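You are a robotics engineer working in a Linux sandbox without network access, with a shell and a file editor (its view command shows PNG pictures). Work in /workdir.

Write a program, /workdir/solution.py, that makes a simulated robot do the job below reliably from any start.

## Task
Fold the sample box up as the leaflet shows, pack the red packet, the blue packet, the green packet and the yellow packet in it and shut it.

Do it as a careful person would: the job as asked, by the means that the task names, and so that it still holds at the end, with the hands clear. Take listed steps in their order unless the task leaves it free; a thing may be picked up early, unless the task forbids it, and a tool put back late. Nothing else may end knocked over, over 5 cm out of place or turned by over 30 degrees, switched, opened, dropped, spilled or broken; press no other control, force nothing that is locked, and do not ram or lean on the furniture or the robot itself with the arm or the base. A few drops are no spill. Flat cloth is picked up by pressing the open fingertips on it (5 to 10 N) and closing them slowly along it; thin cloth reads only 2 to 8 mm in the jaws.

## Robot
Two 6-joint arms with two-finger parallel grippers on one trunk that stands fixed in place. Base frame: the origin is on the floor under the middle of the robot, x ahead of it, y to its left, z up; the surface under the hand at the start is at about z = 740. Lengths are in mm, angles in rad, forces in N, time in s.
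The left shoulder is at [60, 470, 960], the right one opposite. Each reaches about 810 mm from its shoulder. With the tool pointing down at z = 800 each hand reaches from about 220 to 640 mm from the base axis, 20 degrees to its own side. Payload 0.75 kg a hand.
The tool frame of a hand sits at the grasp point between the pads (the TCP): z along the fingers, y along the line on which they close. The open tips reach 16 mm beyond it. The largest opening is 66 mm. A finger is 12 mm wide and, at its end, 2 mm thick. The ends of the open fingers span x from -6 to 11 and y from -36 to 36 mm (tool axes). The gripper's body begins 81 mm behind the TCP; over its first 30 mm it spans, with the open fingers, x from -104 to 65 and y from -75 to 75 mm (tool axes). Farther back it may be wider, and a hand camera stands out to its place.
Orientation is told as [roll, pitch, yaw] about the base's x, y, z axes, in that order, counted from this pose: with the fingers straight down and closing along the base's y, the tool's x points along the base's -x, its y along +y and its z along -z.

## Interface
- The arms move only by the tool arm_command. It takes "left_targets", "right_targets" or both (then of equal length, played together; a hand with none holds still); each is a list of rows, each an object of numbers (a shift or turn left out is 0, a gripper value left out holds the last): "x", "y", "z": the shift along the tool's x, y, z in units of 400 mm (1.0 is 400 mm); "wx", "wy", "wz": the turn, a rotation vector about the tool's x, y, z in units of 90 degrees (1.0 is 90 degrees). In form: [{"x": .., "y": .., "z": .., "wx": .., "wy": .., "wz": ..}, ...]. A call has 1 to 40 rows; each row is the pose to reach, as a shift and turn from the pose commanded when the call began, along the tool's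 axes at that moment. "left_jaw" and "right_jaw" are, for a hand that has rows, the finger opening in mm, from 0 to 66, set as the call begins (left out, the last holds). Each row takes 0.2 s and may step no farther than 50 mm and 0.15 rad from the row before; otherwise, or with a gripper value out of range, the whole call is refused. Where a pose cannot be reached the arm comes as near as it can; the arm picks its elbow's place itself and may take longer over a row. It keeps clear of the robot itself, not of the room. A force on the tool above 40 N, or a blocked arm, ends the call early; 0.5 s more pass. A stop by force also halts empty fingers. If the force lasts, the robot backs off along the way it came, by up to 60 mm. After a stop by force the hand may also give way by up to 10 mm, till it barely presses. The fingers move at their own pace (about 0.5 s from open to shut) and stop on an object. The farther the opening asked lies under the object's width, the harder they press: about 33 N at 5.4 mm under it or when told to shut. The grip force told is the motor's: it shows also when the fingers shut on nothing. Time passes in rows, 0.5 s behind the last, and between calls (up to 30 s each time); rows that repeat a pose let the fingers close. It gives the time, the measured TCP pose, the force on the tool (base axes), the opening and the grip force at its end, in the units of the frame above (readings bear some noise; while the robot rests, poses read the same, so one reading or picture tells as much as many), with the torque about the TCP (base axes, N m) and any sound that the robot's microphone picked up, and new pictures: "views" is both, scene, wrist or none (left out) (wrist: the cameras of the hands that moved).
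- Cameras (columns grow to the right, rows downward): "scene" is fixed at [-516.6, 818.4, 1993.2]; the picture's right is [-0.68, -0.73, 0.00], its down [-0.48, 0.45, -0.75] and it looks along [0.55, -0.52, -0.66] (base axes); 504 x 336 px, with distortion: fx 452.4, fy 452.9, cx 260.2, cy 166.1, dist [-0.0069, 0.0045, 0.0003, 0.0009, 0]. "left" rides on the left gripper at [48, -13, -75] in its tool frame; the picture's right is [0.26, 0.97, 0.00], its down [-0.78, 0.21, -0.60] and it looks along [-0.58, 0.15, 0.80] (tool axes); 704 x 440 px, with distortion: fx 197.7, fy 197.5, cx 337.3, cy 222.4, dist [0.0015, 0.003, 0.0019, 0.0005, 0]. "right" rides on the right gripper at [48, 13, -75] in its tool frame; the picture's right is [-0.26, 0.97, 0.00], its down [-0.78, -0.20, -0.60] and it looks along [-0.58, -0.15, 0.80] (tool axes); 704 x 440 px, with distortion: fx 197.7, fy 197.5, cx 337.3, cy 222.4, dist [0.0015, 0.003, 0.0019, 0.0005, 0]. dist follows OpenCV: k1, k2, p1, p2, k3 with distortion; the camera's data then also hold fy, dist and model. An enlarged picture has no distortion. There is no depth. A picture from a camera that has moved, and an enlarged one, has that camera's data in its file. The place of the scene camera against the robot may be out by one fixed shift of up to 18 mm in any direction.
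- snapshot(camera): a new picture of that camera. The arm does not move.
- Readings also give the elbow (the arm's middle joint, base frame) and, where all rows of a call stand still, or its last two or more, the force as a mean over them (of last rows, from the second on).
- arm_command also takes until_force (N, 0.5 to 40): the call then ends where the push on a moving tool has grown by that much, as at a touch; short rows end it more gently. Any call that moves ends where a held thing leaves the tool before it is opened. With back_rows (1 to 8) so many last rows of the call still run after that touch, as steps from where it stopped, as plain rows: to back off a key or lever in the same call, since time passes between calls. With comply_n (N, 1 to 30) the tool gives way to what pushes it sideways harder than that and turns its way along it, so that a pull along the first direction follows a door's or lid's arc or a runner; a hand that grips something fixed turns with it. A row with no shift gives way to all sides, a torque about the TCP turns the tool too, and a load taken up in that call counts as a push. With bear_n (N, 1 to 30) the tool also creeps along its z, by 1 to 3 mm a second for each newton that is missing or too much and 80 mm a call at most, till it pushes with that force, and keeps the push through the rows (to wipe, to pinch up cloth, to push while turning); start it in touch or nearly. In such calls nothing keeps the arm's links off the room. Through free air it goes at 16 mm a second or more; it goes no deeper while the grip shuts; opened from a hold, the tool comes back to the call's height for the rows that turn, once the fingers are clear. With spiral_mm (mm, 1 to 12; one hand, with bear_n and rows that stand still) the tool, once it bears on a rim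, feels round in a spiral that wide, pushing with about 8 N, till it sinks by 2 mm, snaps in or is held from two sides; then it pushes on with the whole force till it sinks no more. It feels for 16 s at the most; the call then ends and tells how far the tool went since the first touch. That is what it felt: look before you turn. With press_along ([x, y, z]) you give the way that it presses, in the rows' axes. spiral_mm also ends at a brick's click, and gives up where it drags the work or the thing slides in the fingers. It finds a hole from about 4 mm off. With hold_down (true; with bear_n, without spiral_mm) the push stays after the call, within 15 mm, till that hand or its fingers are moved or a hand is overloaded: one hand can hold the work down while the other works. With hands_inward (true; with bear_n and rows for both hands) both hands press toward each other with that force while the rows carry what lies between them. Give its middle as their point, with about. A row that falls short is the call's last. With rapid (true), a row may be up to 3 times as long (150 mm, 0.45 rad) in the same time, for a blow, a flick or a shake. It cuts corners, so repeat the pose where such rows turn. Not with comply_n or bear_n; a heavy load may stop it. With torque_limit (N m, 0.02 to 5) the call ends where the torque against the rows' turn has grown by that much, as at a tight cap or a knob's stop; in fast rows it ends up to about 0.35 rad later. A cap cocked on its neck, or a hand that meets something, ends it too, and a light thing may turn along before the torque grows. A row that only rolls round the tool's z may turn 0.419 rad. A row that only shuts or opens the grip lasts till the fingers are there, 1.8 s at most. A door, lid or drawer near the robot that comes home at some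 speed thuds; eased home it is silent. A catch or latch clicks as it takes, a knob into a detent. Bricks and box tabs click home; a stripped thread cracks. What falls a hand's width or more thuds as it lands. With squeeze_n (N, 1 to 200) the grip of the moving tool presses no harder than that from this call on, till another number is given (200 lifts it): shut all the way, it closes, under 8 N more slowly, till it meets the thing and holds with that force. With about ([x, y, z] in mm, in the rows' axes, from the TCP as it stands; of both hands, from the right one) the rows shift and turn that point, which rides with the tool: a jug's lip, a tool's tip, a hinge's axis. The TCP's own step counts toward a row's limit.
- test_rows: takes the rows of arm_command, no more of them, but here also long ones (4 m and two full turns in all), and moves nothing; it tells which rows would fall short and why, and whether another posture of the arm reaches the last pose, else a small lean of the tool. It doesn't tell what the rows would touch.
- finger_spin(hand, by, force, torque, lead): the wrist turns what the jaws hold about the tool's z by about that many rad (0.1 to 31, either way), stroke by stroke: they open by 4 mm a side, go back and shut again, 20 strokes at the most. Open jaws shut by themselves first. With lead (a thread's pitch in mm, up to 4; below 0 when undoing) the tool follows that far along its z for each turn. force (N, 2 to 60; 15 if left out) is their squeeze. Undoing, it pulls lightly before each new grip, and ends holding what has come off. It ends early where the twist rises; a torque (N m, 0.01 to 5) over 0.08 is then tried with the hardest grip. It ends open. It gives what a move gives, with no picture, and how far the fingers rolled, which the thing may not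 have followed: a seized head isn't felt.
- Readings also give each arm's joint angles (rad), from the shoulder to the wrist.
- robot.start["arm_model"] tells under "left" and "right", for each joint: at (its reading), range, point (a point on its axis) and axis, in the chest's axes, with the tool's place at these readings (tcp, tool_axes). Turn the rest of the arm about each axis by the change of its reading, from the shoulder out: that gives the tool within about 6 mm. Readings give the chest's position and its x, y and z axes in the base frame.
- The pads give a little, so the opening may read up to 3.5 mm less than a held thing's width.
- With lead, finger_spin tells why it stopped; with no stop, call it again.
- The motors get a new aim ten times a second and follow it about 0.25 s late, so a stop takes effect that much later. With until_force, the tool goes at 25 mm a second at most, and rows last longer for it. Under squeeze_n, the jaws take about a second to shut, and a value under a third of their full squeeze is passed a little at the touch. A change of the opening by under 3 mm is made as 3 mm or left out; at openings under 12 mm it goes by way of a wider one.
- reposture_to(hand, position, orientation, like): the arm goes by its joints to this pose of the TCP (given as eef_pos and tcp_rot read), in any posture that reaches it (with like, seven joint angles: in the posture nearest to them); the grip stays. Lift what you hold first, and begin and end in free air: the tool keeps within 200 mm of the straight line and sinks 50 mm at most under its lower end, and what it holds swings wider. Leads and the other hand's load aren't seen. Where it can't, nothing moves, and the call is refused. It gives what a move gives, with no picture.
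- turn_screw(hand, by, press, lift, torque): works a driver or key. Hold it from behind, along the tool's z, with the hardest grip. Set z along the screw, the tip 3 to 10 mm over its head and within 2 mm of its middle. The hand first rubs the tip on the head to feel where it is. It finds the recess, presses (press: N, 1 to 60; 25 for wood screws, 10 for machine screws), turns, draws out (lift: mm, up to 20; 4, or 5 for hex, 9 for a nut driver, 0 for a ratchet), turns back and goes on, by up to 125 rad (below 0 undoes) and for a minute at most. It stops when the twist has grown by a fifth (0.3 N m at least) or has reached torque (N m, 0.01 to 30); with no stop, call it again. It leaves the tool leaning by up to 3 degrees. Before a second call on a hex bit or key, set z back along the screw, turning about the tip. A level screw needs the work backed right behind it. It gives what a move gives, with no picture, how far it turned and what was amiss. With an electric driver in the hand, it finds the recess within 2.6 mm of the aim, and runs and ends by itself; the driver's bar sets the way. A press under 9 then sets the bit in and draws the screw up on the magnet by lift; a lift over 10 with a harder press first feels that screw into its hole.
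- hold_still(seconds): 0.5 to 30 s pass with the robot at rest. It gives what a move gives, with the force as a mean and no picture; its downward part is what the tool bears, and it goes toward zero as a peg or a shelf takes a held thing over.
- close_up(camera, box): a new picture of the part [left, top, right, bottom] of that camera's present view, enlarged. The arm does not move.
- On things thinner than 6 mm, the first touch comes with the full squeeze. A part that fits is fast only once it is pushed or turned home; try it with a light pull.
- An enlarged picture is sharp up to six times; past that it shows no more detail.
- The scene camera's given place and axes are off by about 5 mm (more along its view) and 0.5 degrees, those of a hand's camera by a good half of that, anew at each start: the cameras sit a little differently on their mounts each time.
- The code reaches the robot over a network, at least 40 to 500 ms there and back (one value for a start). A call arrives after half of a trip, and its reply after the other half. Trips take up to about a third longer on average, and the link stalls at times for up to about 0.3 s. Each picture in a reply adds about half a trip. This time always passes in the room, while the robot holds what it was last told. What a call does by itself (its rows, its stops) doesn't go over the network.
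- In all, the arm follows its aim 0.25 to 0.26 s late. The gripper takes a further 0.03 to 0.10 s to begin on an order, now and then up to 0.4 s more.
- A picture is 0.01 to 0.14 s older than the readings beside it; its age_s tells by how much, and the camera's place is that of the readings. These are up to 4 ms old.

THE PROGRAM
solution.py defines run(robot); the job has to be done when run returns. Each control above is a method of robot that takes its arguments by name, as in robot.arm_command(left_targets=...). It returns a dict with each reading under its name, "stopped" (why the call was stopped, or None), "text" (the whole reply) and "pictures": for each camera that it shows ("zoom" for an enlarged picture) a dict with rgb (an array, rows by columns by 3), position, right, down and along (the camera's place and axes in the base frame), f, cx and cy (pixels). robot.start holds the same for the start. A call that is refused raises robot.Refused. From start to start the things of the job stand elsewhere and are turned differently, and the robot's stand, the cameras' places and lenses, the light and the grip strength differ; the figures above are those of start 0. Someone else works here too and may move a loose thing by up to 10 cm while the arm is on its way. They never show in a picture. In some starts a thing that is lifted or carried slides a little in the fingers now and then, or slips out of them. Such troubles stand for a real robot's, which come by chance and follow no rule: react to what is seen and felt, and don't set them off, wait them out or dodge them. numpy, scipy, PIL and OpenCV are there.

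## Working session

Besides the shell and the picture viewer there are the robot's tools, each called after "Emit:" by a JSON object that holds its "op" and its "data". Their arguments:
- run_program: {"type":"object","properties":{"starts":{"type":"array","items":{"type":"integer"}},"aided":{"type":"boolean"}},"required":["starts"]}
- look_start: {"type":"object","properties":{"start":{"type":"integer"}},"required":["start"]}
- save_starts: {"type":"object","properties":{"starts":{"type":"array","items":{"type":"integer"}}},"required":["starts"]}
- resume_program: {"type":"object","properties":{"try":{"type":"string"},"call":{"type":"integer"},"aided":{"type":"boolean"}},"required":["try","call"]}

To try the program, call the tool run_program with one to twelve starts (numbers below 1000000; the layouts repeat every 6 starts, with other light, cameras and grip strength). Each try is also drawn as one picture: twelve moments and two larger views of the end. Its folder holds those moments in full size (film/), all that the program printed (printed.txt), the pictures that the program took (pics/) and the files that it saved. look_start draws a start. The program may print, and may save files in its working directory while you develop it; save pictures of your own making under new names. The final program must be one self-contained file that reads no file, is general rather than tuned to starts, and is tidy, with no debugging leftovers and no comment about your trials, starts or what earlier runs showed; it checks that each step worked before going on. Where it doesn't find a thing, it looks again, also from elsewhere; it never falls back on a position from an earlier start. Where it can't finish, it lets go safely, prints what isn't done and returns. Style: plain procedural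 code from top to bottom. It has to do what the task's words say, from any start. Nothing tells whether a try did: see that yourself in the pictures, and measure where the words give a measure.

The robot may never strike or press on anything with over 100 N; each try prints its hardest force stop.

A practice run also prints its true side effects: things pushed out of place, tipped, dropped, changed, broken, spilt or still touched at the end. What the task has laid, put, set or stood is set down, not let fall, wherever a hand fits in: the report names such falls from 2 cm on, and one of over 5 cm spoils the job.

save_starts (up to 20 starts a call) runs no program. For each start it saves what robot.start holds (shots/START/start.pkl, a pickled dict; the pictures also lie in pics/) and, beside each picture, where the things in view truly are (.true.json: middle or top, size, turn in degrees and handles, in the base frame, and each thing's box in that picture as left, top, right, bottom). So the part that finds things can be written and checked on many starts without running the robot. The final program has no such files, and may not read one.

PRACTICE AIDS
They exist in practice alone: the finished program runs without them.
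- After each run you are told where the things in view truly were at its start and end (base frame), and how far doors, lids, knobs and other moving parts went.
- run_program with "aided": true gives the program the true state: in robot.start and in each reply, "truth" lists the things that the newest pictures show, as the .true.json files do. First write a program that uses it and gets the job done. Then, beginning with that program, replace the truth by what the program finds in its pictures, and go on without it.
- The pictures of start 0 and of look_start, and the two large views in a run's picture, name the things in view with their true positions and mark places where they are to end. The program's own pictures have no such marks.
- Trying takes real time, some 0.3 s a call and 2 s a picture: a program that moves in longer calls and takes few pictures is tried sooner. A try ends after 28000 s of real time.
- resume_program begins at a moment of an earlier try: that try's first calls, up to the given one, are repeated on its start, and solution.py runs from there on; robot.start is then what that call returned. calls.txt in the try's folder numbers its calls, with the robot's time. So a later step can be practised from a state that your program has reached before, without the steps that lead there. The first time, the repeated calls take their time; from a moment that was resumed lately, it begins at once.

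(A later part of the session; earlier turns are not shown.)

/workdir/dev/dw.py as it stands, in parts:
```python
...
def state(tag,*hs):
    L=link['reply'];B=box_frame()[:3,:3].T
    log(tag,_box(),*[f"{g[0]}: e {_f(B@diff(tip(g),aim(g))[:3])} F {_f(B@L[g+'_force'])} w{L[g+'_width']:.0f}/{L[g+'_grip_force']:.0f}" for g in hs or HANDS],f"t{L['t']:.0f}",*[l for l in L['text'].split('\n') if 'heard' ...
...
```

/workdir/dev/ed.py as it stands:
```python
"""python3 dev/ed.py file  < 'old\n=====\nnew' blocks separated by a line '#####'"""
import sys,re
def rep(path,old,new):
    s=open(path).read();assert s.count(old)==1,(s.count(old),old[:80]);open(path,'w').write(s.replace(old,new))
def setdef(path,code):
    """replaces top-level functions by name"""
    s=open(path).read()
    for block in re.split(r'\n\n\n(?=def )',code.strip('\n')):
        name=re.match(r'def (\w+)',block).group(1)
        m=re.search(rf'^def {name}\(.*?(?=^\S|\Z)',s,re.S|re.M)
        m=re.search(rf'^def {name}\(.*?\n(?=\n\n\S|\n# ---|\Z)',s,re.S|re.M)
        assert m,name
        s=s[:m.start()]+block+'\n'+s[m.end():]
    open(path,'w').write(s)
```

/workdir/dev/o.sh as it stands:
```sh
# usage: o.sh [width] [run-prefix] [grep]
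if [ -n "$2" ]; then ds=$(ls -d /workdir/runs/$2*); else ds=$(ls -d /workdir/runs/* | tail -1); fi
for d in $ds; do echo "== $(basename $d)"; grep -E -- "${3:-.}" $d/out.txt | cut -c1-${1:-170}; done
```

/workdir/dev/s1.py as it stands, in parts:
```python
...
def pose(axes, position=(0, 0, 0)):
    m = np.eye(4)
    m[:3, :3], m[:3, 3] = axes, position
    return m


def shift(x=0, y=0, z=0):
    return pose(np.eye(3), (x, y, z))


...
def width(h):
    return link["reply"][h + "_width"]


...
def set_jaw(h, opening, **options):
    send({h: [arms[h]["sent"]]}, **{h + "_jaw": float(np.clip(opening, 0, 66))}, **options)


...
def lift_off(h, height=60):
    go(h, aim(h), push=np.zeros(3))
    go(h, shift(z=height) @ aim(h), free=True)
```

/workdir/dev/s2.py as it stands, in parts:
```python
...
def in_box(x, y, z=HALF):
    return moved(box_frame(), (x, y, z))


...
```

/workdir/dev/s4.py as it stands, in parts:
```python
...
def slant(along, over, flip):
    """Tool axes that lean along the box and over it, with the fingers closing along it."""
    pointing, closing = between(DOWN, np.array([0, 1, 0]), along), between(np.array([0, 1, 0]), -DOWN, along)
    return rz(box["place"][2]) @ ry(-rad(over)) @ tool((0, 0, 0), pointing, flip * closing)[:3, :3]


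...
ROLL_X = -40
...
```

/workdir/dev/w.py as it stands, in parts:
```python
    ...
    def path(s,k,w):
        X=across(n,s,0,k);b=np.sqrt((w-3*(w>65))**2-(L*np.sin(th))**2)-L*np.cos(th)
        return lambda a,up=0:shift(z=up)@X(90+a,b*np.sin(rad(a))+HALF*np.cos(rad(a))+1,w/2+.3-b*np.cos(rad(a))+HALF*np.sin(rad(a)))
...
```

Emit:
{"op": "resume_program", "data": {"try": "056_start11", "call": 194, "aided": true}}

```text
start 11: the program ran to its end; ended at 656 s after 59 calls; force stops 0; side effects: none; picture: runs/060_start11/film.png
truly, at the start (base frame, mm): sample box middle [434.0, 31.0, 741.0], turned 5.0 degrees; red packet middle [390.0, -234.0, 753.0], turned 2.0 degrees; sample box inside top [434.0, 33.0, 743.0], turned 5.0 degrees; blue packet middle [394.0, -327.0, 753.0], turned -23.0 degrees; green packet middle [519.0, -279.0, 753.0], turned 6.0 degrees; yellow packet middle [525.0, -378.0, 753.0], turned 19.0 degrees; sample box left side middle [308.0, 20.0, 741.0], turned to 0.0 degrees (shut 90.0, open 0.0); sample box left back ear middle [298.0, 126.0, 741.0], turned to 0.0 degrees (shut 90.0, open 0.0); sample box left front ear middle [317.0, -87.0, 741.0], turned to -0.0 degrees (shut 90.0, open 0.0); sample box back wall middle [424.0, 137.0, 741.0], turned to -0.0 degrees (shut 90.0, open 0.0); sample box front wall middle [443.0, -75.0, 741.0], turned to -0.0 degrees (shut 90.0, open 0.0); sample box wall top middle [446.0, -104.0, 741.0], turned to -0.0 degrees (shut 90.0, open 0.0); sample box inner wall middle [448.0, -131.0, 741.0], turned to -0.0 degrees (shut 90.0, open 0.0); sample box right side middle [560.0, 42.0, 741.0], turned to 0.0 degrees (shut 90.0, open 0.0); sample box left lid wing middle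 [299.0, 232.0, 741.0], turned to 0.0 degrees (shut 90.0, open 0.0); sample box lid middle [415.0, 239.0, 741.0], turned to 0.0 degrees (shut 90.0, open 0.0)
truly, at the end (base frame, mm): sample box middle [412.0, 45.0, 742.0], turned 1.0 degrees; red packet middle [390.0, -234.0, 753.0], turned 2.0 degrees; sample box inside top [412.0, 46.0, 743.0], turned 1.0 degrees; blue packet middle [394.0, -327.0, 753.0], turned -23.0 degrees; yellow packet middle [525.0, -378.0, 753.0], turned 19.0 degrees; sample box inner wall middle [413.0, -44.0, 795.0], turned to 68.6 degrees (shut 90.0, open 0.0); sample box wall top middle [413.0, -67.0, 784.0], turned to 41.9 degrees (shut 90.0, open 0.0); sample box front wall middle [413.0, -52.0, 761.0], turned to 52.0 degrees (shut 90.0, open 0.0); sample box left front ear middle [337.0, -37.0, 771.0], turned to 83.8 degrees (shut 90.0, open 0.0); sample box right front ear middle [489.0, -37.0, 770.0], turned to 81.9 degrees (shut 90.0, open 0.0); sample box lid flap middle [410.0, 350.0, 742.0], turned to 0.1 degrees (shut 90.0, open 0.0); sample box lid middle [410.0, 253.0, 741.0], turned to 0.1 degrees (shut 90.0, open 0.0); sample box left lid wing middle [294.0, 255.0, 742.0], turned to 0.2 degrees (shut 90.0, open 0.0); sample box right lid wing middle [527.0, 257.0, 742.0], turned to 0.1 degrees (shut 90.0, open 0.0); sample box left side middle [307.0, 44.0, 766.0], turned to 81.4 degrees (shut 90.0, open 0.0); sample box right side middle [517.0, 46.0, 766.0], turned to 82.0 degrees (shut 90.0, open 0.0)
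truly, parts that move: sample box left side turns from 90 (shut) to 0 (open) degrees: 0 at the start, 0 to 91.8 on the way, 81.4 at the end; sample box left back ear turns from 90 (shut) to 0 (open) degrees: 0 at the start, 0 to 82.1 on the way, 82 at the end; sample box left front ear turns from 90 (shut) to 0 (open) degrees: -0 at the start, -0 to 90.1 on the way, 83.8 at the end; sample box back wall turns from 90 (shut) to 0 (open) degrees: -0 at the start, -2 to 0.2 on the way, -0.1 at the end; sample box front wall turns from 90 (shut) to 0 (open) degrees: -0 at the start, -5.4 to 90.5 on the way, 52 at the end; sample box wall top turns from 90 (shut) to 0 (open) degrees: -0 at the start, -0.6 to 78.5 on the way, 41.9 at the end; sample box inner wall turns from 90 (shut) to 0 (open) degrees: -0 at the start, -0 to 117.4 on the way, 68.6 at the end; sample box right side turns from 90 (shut) to 0 (open) degrees: 0 at the start, 0 to 88.5 on the way, 82 at the end
```

Emit:
{"op": "resume_program", "data": {"try": "056_start7", "call": 213, "aided": true}}

```text
start 7: the program ran to its end; ended at 769 s after 49 calls; force stops 0; side effects: none; picture: runs/061_start7/film.png
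truly, at the start (base frame, mm): sample box middle [414.0, 0.0, 741.0], turned 2.0 degrees; red packet middle [400.0, -215.0, 753.0], turned 3.0 degrees; sample box inside top [413.0, 2.0, 743.0], turned 2.0 degrees; blue packet middle [336.0, -303.0, 753.0], turned 5.0 degrees; green packet middle [517.0, -230.0, 753.0], turned -2.0 degrees; yellow packet middle [477.0, -335.0, 753.0], turned 14.0 degrees; sample box left side middle [287.0, -4.0, 741.0], turned to 0.0 degrees (shut 90.0, open 0.0); sample box left back ear middle [283.0, 102.0, 741.0], turned to 0.0 degrees (shut 90.0, open 0.0); sample box left front ear middle [291.0, -111.0, 741.0], turned to -0.0 degrees (shut 90.0, open 0.0); sample box back wall middle [410.0, 107.0, 741.0], turned to -0.0 degrees (shut 90.0, open 0.0); sample box front wall middle [417.0, -106.0, 741.0], turned to -0.0 degrees (shut 90.0, open 0.0); sample box wall top middle [418.0, -135.0, 741.0], turned to -0.0 degrees (shut 90.0, open 0.0); sample box inner wall middle [419.0, -162.0, 741.0], turned to -0.0 degrees (shut 90.0, open 0.0); sample box left lid wing middle [290.0, 208.0, 741.0], turned to 0.0 degrees (shut 90.0, open 0.0); sample box lid middle [406.0, 209.0, 741.0], turned to 0.0 degrees (shut 90.0, open 0.0); sample box right side middle [540.0, 5.0, 741.0], turned to 0.0 degrees (shut 90.0, open 0.0)
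truly, at the end (base frame, mm): sample box middle [418.0, 38.0, 742.0], turned 0.0 degrees; sample box inside top [418.0, 39.0, 743.0], turned 0.0 degrees; sample box wall top middle [417.0, -41.0, 792.0], turned to 80.2 degrees (shut 90.0, open 0.0); sample box front wall middle [417.0, -44.0, 767.0], turned to 89.5 degrees (shut 90.0, open 0.0); sample box inner wall middle [417.0, -37.0, 768.0], turned to 98.8 degrees (shut 90.0, open 0.0); sample box lid flap middle [420.0, 343.0, 742.0], turned to 0.1 degrees (shut 90.0, open 0.0); sample box lid middle [419.0, 246.0, 741.0], turned to 0.1 degrees (shut 90.0, open 0.0); sample box left lid wing middle [303.0, 250.0, 742.0], turned to 0.3 degrees (shut 90.0, open 0.0); sample box right lid wing middle [536.0, 248.0, 742.0], turned to 0.1 degrees (shut 90.0, open 0.0); sample box left side middle [317.0, 38.0, 767.0], turned to 90.7 degrees (shut 90.0, open 0.0); sample box right side middle [520.0, 37.0, 767.0], turned to 88.9 degrees (shut 90.0, open 0.0); sample box back wall middle [419.0, 144.0, 742.0], turned to -0.1 degrees (shut 90.0, open 0.0); sample box right back ear middle [493.0, 120.0, 767.0], turned to 80.3 degrees (shut 90.0, open 0.0); sample box left back ear middle [345.0, 120.0, 766.0], turned to 83.4 degrees (shut 90.0, open 0.0); leaflet middle [750.0, 19.0, 873.0], turned -100.0 degrees
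truly, parts that move: sample box left side turns from 90 (shut) to 0 (open) degrees: 0 at the start, 0 to 136.6 on the way, 90.7 at the end; sample box left back ear turns from 90 (shut) to 0 (open) degrees: 0 at the start, -3.1 to 141.1 on the way, 83.4 at the end; sample box left front ear turns from 90 (shut) to 0 (open) degrees: -0 at the start, -3 to 144.2 on the way, 89.6 at the end; sample box back wall turns from 90 (shut) to 0 (open) degrees: -0 at the start, -1.2 to 0.4 on the way, -0.1 at the end; sample box front wall turns from 90 (shut) to 0 (open) degrees: -0 at the start, -2.8 to 90.6 on the way, 89.5 at the end; sample box wall top turns from 90 (shut) to 0 (open) degrees: -0 at the start, -0.1 to 98.2 on the way, 80.2 at the end; sample box inner wall turns from 90 (shut) to 0 (open) degrees: -0 at the start, -0 to 109.8 on the way, 98.8 at the end; sample box left lid wing turns from 90 (shut) to 0 (open) degrees: 0 at the start, 0 to 0.3 on the way, 0.3 at the end
```

```bash
cd /workdir; sh dev/o.sh 150 06 'over|squeez|backed|eased|rolled|level|look|STOP|Err'
```

```text
== 060_start11
look err 1.2,-1.6,-0.3 fs+6 nfe-6 | 0.0 | nfe=88 ffe=82 front=50 top=1 inner=1 box 411,45,1 c211 t573 r63 cpu1
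  over fs=88 nfe=90 ffe=104 front=90 top=66 inner=37 box 412,45,1 r: e -4,3,1 F -6,-3,7 w61/2 t587
  squeezed ffe=89 front=88 top=78 inner=67 box 412,45,1 r: e -0,5,3 F -3,-2,4 w34/4 t589
  eased inner=65 box 412,45,1 r: e 1,-1,2 F -6,-7,1 w39/2 t591
  rolled front=90 top=69 inner=108 box 413,47,1 r: e 4,-5,1 F 5,5,-0 w12/32 t593
  level front=90 top=72 box 413,46,1 r: e 3,-1,0 F -4,-7,1 w9/22 t595
  eased front=90 top=68 inner=106 box 412,45,1 r: e 2,0,1 F 6,8,-0 w13/2 t596
  rolled top=62 inner=114 box 412,45,1 r: e 2,2,1 F 6,10,-1 w12/32 t597
  level front=90 top=73 inner=108 box 413,44,1 r: e 2,-3,-0 F -5,-9,1 w8/33 t599
  eased front=90 top=67 inner=108 box 412,44,1 r: e 2,-1,-1 F 3,5,-3 w13/1 t601
  rolled top=60 inner=116 box 412,44,1 r: e 2,1,-1 F 7,11,-0 w12/32 t602
  level front=90 top=71 inner=109 box 413,44,1 r: e 2,-3,-1 F -3,-8,0 w9/28 t604
  eased front=90 top=66 inner=108 box 413,43,1 r: e 2,-1,-2 F 5,7,-0 w13/2 t605
  rolled top=60 inner=115 box 412,43,1 r: e 1,0,-1 F 8,11,-0 w12/32 t606
  level front=90 top=70 inner=110 box 413,44,1 r: e 2,-4,-2 F -3,-8,2 w8/30 t608
  eased front=90 top=67 inner=108 box 413,43,1 r: e 1,-1,-1 F 5,8,-0 w13/2 t609
  rolled top=61 inner=115 box 413,43,1 r: e 1,0,-1 F 7,9,0 w12/32 t611
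  level front=90 top=71 inner=109 box 413,43,1 r: e 2,-3,-2 F -5,-10,0 w8/32 t612
  eased top=66 inner=111 box 413,43,1 r: e 1,-3,-2 F 5,9,-3 w12/3 t614
  rolled top=59 inner=117 box 413,43,1 r: e 1,0,-1 F 5,9,0 w12/32 t616
  level top=70 inner=110 box 413,43,1 r: e 2,-4,-2 F -5,-9,-0 w8/31 t617
  eased top=67 inner=112 box 413,43,1 r: e 1,-3,-3 F 3,4,-1 w10/3 t619
  rolled top=58 inner=117 box 413,43,1 r: e 0,0,-1 F 7,11,-0 w12/32 t620
  level top=70 inner=110 box 414,43,1 r: e 1,-3,-2 F -5,-10,1 w8/32 t622
  eased top=66 inner=112 box 414,43,1 r: e 2,-3,-3 F 6,7,-4 w11/2 t623
  rolled top=61 inner=115 box 413,43,1 r: e 1,-0,-2 F 7,10,-0 w12/32 t624
  level top=68 inner=112 box 414,43,1 r: e 2,-4,-3 F -6,-8,0 w8/30 t626
look err -3.8,-1.0,-1.5 ns+6 fs+7 nfe+6 ffe+8 front-3 top+38 inner+31 | 0.22 | ns=81 fs=82 nfe=84 ffe=82 front=52 top=42 inner=69 box 412,45,1 c253 t6
    raise RuntimeError("the tabs of the front wall did not catch")
RuntimeError: the tabs of the front wall did not catch
== 061_start7
look err 1.4,-2.3,-0.4 fs+6 nfe-6 nbe-5 | 0.0 | nfe=88 ffe=80 front=50 top=1 inner=1 box 416,40,0 c230 t688 r619 cpu1
  over fs=92 nfe=90 ffe=97 front=89 top=95 inner=12 box 416,40,0 r: e -4,2,-3 F -5,-2,6 w60/2 t704
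  squeezed ffe=92 front=90 top=98 inner=33 box 416,40,0 r: e -0,8,5 F -2,0,5 w42/2 t706
  backed nfe=88 ffe=81 front=54 top=56 inner=18 box 416,40,0 r: e 1,2,0 F 2,3,-3 w60/0 t710
  over nfe=89 ffe=94 front=81 top=83 inner=32 box 416,40,0 r: e -2,1,-2 F -4,-1,5 w58/2 t712
STOP stopped in row 6 (right hand): the held thing left the tool; the commanded pose is now the measured one []
  squeezed ns=91 fs=90 ffe=90 front=89 top=97 inner=62 box 418,42,0 r: e 3,1,2 F 3,1,3 w23/8 t719
  eased inner=57 box 418,42,1 r: e 5,1,5 F -6,-8,-0 w26/3 t721
  rolled fs=89 top=70 inner=104 box 419,43,1 r: e 6,2,7 F 6,5,0 w12/30 t723
  level front=90 inner=109 box 419,43,1 r: e 5,0,7 F -4,-9,0 w9/30 t725
  eased fs=88 inner=108 box 418,43,1 r: e 5,1,7 F 2,2,-2 w12/1 t726
  rolled front=90 top=66 inner=110 box 419,42,0 r: e 3,4,8 F 5,5,-1 w12/30 t729
  level nfe=90 front=90 top=75 inner=105 box 419,42,0 r: e 4,1,6 F -5,-9,-1 w9/30 t730
  eased front=90 top=76 inner=103 box 419,42,0 r: e 4,2,5 F 5,6,-3 w13/0 t732
  rolled top=71 inner=108 box 418,42,0 r: e 3,4,6 F 6,9,0 w12/30 t734
  level front=90 top=81 inner=100 box 419,42,0 r: e 4,0,5 F -5,-8,0 w9/30 t736 heard: click, click
look err 0.3,-1.1,-0.5 nbe-5 front-3 | 0.0 | front=90 top=80 inner=99 box 418,38,0 c262 t768 r736 cpu1
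```

```bash
cd /workdir; cat > /tmp/e.py <<'EOF'
import sys;sys.path.insert(0,'/workdir/dev')
from ed import *
p='/workdir/dev/s4.py'
setdef(p,'''
def latch(over, flip):
    """Squeezes the inner wall against the front wall, rocking the hand, until the tabs click into their slots."""
    def pinch(along, jaw):
        return pose(slant(along, over, flip), in_box(ROLL_X, jaw / 2 - 83, 12)) @ shift(-3.3)

    for _ in range(8):
        jaw = width("right")
        if jaw > 11:
            go("right", pinch(0, jaw + 4), push=np.zeros(3), jaw=jaw + 4, rest=1)
            go("right", [pinch(3 * k, max(9, jaw + 3 - 3 * k)) for k in range(1, 5)], jaw=0, rest=1, squeeze_n=200)
        else:  # gripped at a tilt and then levelled, the fingers draw the inner wall down
            go("right", [pinch(0, 16), pinch(16, 16)], jaw=22, rest=1)
            set_jaw("right", 0, squeeze_n=200)
        state("  rolled", "right")  #dev
        go("right", [pinch(5, width("right")), pinch(-5 if jaw < 20 else 0, max(9, width("right") - 3))], rest=2)
        state("  level", "right")  #dev
        if link["clicks"] >= 2:
            break
    go("right", pinch(0, width("right")), push=np.zeros(3))
    set_jaw("right", width("right") + 22)
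    lift_off("right", 80)
''')
EOF
python3 /tmp/e.py; grep -n "" runs/060_start11/calls.txt | sed -n '218,232p' | cut -c1-120
```

```text
218:218 591.0 s arm_command
219:219 593.1 s arm_command
220:220 594.7 s arm_command
221:221 595.8 s arm_command
222:222 597.4 s arm_command
223:223 599.0 s arm_command
224:224 600.6 s arm_command
225:225 602.3 s arm_command
226:226 603.9 s arm_command
227:227 604.9 s arm_command
228:228 606.5 s arm_command
229:229 608.2 s arm_command
230:230 609.2 s arm_command
231:231 610.8 s arm_command
232:232 612.4 s arm_command
```

Emit:
{"op": "resume_program", "data": {"try": "056_start11", "call": 194, "aided": true}}

```text
start 11: the program ran to its end; ended at 639 s after 47 calls; force stops 0; side effects: none; picture: runs/062_start11/film.png
truly, at the start (base frame, mm): sample box middle [434.0, 31.0, 741.0], turned 5.0 degrees; red packet middle [390.0, -234.0, 753.0], turned 2.0 degrees; sample box inside top [434.0, 33.0, 743.0], turned 5.0 degrees; blue packet middle [394.0, -327.0, 753.0], turned -23.0 degrees; green packet middle [519.0, -279.0, 753.0], turned 6.0 degrees; yellow packet middle [525.0, -378.0, 753.0], turned 19.0 degrees; sample box left side middle [308.0, 20.0, 741.0], turned to 0.0 degrees (shut 90.0, open 0.0); sample box left back ear middle [298.0, 126.0, 741.0], turned to 0.0 degrees (shut 90.0, open 0.0); sample box left front ear middle [317.0, -87.0, 741.0], turned to -0.0 degrees (shut 90.0, open 0.0); sample box back wall middle [424.0, 137.0, 741.0], turned to -0.0 degrees (shut 90.0, open 0.0); sample box front wall middle [443.0, -75.0, 741.0], turned to -0.0 degrees (shut 90.0, open 0.0); sample box wall top middle [446.0, -104.0, 741.0], turned to -0.0 degrees (shut 90.0, open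 0.0); sample box inner wall middle [448.0, -131.0, 741.0], turned to -0.0 degrees (shut 90.0, open 0.0); sample box right side middle [560.0, 42.0, 741.0], turned to 0.0 degrees (shut 90.0, open 0.0); sample box left lid wing middle [299.0, 232.0, 741.0], turned to 0.0 degrees (shut 90.0, open 0.0); sample box lid middle [415.0, 239.0, 741.0], turned to 0.0 degrees (shut 90.0, open 0.0)
truly, at the end (base frame, mm): sample box middle [413.0, 45.0, 742.0], turned 1.0 degrees; red packet middle [390.0, -234.0, 753.0], turned 2.0 degrees; sample box inside top [413.0, 46.0, 743.0], turned 1.0 degrees; blue packet middle [394.0, -327.0, 753.0], turned -23.0 degrees; yellow packet middle [525.0, -378.0, 753.0], turned 19.0 degrees; sample box wall top middle [414.0, -34.0, 792.0], turned to 76.1 degrees (shut 90.0, open 0.0); sample box front wall middle [414.0, -37.0, 767.0], turned to 89.6 degrees (shut 90.0, open 0.0); sample box inner wall middle [414.0, -30.0, 769.0], turned to 102.8 degrees (shut 90.0, open 0.0); sample box lid flap middle [410.0, 350.0, 742.0], turned to 0.1 degrees (shut 90.0, open 0.0); sample box lid middle [411.0, 253.0, 741.0], turned to -0.0 degrees (shut 90.0, open 0.0); sample box right lid wing middle [527.0, 258.0, 742.0], turned to 0.1 degrees (shut 90.0, open 0.0); sample box left lid wing middle [295.0, 255.0, 742.0], turned to 0.2 degrees (shut 90.0, open 0.0); sample box left side middle [313.0, 43.0, 767.0], turned to 91.2 degrees (shut 90.0, open 0.0); sample box right side middle [516.0, 46.0, 767.0], turned to 88.8 degrees (shut 90.0, open 0.0); sample box back wall middle [412.0, 151.0, 742.0], turned to -0.0 degrees (shut 90.0, open 0.0); sample box right back ear middle [487.0, 129.0, 767.0], turned to 79.5 degrees (shut 90.0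, open 0.0)
truly, parts that move: sample box left side turns from 90 (shut) to 0 (open) degrees: 0 at the start, 0 to 91.8 on the way, 91.2 at the end; sample box left back ear turns from 90 (shut) to 0 (open) degrees: 0 at the start, 0 to 82.1 on the way, 82 at the end; sample box left front ear turns from 90 (shut) to 0 (open) degrees: -0 at the start, -0 to 90.1 on the way, 89.6 at the end; sample box back wall turns from 90 (shut) to 0 (open) degrees: -0 at the start, -2 to 0.2 on the way, -0 at the end; sample box front wall turns from 90 (shut) to 0 (open) degrees: -0 at the start, -5.8 to 90.5 on the way, 89.6 at the end; sample box wall top turns from 90 (shut) to 0 (open) degrees: -0 at the start, -0.9 to 79.8 on the way, 76.1 at the end; sample box inner wall turns from 90 (shut) to 0 (open) degrees: -0 at the start, -0.3 to 109.3 on the way, 102.8 at the end; sample box right side turns from 90 (shut) to 0 (open) degrees: 0 at the start, 0 to 88.8 on the way, 88.8 at the end
```

```bash
cd /workdir; sh dev/o.sh 150 062 'over|squeez|backed|eased|rolled|level|look|STOP|Err'
```

```text
== 062_start11
look err 1.9,-1.6,-0.5 fs+6 nfe-6 | 0.0 | nfe=88 ffe=82 front=50 top=1 inner=1 box 411,45,1 c211 t573 r63 cpu1
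  over fs=88 nfe=90 ffe=104 front=90 top=66 inner=39 box 412,44,1 r: e -4,2,1 F -6,-3,8 w61/2 t588
  squeezed ffe=89 front=88 top=78 inner=66 box 412,44,1 r: e -0,5,3 F -1,-2,6 w36/4 t590
  rolled front=90 top=68 inner=109 box 414,47,2 r: e 5,-6,2 F 3,1,0 w12/32 t594
  level top=71 inner=109 box 413,45,1 r: e 3,0,2 F -3,-5,2 w8/22 t596
  rolled top=70 inner=103 box 413,45,1 r: e 1,-1,0 F 4,7,-0 w15/32 t598
  level front=90 top=73 inner=107 box 413,45,1 r: e 1,-2,-1 F -6,-8,-1 w9/25 t600
  rolled front=90 inner=106 box 413,45,1 r: e -0,-1,-1 F 6,7,-1 w15/32 t603
  level front=90 top=78 inner=102 box 414,45,1 r: e 1,-2,-2 F -5,-8,-1 w9/32 t605
  rolled front=90 top=77 box 414,45,1 r: e 1,-1,-1 F 5,7,0 w15/32 t607
  level front=90 top=80 inner=101 box 414,45,1 r: e 1,-3,-1 F -6,-10,0 w9/32 t609 heard: click, click
look err 1.0,-0.6,-0.4 front-2 top+4 inner-3 | 0.05 | front=90 top=76 inner=103 box 413,45,1 c241 t638 r132 cpu1
```

```bash
cd /workdir && ls -la . dev && wc -l dev/s[0-9].py dev/dw.py dev/w.py && cat solution.py
```

```text
.:
total 40
drwxr-xr-x  7 agent agent 4096 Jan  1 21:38 .
drwxr-xr-x 22 root  root  4096 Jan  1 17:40 ..
drwxr-xr-x  3 agent agent 4096 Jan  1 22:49 dev
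drwxr-xr-x  2 agent agent 4096 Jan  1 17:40 pics
drwxr-xr-x 69 agent agent 4096 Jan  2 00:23 runs
drwxr-xr-x 14 agent agent 4096 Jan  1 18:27 shots
-rw-r--r--  1 agent agent  224 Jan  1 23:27 solution.py
drwxr-xr-x  3 agent agent 4096 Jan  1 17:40 start0

dev:
total 7748
drwxr-xr-x 3 agent agent    4096 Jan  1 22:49 .
drwxr-xr-x 7 agent agent    4096 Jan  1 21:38 ..
drwxr-xr-x 2 agent agent    4096 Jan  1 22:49 __pycache__
-rw-r--r-- 1 agent agent    1764 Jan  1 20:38 ak.py
-rw-r--r-- 1 agent agent    1754 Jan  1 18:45 an1.py
-rw-r--r-- 1 agent agent    1559 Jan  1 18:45 an2.py
-rw-r--r-- 1 agent agent    1140 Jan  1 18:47 an3.py
-rw-r--r-- 1 agent agent    1331 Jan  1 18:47 an4.py
-rw-r--r-- 1 agent agent     828 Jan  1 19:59 an5.py
-rw-r--r-- 1 agent agent     643 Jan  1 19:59 an6.py
-rw-r--r-- 1 agent agent   13713 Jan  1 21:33 ctl.py
-rw-r--r-- 1 agent agent    4704 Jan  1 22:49 dw.py
-rw-r--r-- 1 agent agent    1889 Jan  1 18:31 e1.py
-rw-r--r-- 1 agent agent     361 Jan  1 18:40 e2.py
-rw-r--r-- 1 agent agent    1473 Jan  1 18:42 e3.py
-rw-r--r-- 1 agent agent     680 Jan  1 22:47 ed.py
-rw-r--r-- 1 agent agent  149259 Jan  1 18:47 fits.pkl
-rw-r--r-- 1 agent agent     768 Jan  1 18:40 kin.py
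-rw-r--r-- 1 agent agent    1130 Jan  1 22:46 kv.py
-rw-r--r-- 1 agent agent    3292 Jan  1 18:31 lib0.py
-rw-r--r-- 1 agent agent 2085597 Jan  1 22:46 m.png
-rw-r--r-- 1 agent agent  396871 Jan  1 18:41 m2.png
-rw-r--r-- 1 agent agent     609 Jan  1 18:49 mont.py
-rw-r--r-- 1 agent agent     954 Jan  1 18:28 montage.py
-rw-r--r-- 1 agent agent     242 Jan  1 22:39 o.sh
-rw-r--r-- 1 agent agent     398 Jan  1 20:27 off.py
-rw-r--r-- 1 agent agent   12210 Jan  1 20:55 ops.py
-rw-r--r-- 1 agent agent     546 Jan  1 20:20 p1.py
-rw-r--r-- 1 agent agent    1120 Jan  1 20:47 p2.py
-rw-r--r-- 1 agent agent    1051 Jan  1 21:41 p3.py
-rw-r--r-- 1 agent agent 5049128 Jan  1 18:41 rect.npy
-rw-r--r-- 1 agent agent    1366 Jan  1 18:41 rect.py
-rw-r--r-- 1 agent agent   14200 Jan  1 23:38 s1.py
-rw-r--r-- 1 agent agent   22478 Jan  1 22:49 s2.py
-rw-r--r-- 1 agent agent   11861 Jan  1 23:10 s3.py
-rw-r--r-- 1 agent agent   11694 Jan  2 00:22 s4.py
-rw-r--r-- 1 agent agent    1065 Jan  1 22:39 t1.py
-rw-r--r-- 1 agent agent     970 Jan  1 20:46 top.py
-rw-r--r-- 1 agent agent     761 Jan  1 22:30 top6.py
-rw-r--r-- 1 agent agent    6893 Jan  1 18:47 vis.py
-rw-r--r-- 1 agent agent   18916 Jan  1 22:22 w.py
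  361 dev/s1.py
  457 dev/s2.py
  273 dev/s3.py
  242 dev/s4.py
   63 dev/dw.py
  248 dev/w.py
 1644 total
import sys; sys.path.insert(0,'/workdir/dev')
from dw import *
@guarded
def run(robot):
    t=robot.start['t'];restore(robot,'/workdir/runs/056_start%d/ck_ears.pkl'%(11 if t<600 else 7))
    roll_front();checkpoint('front')
```

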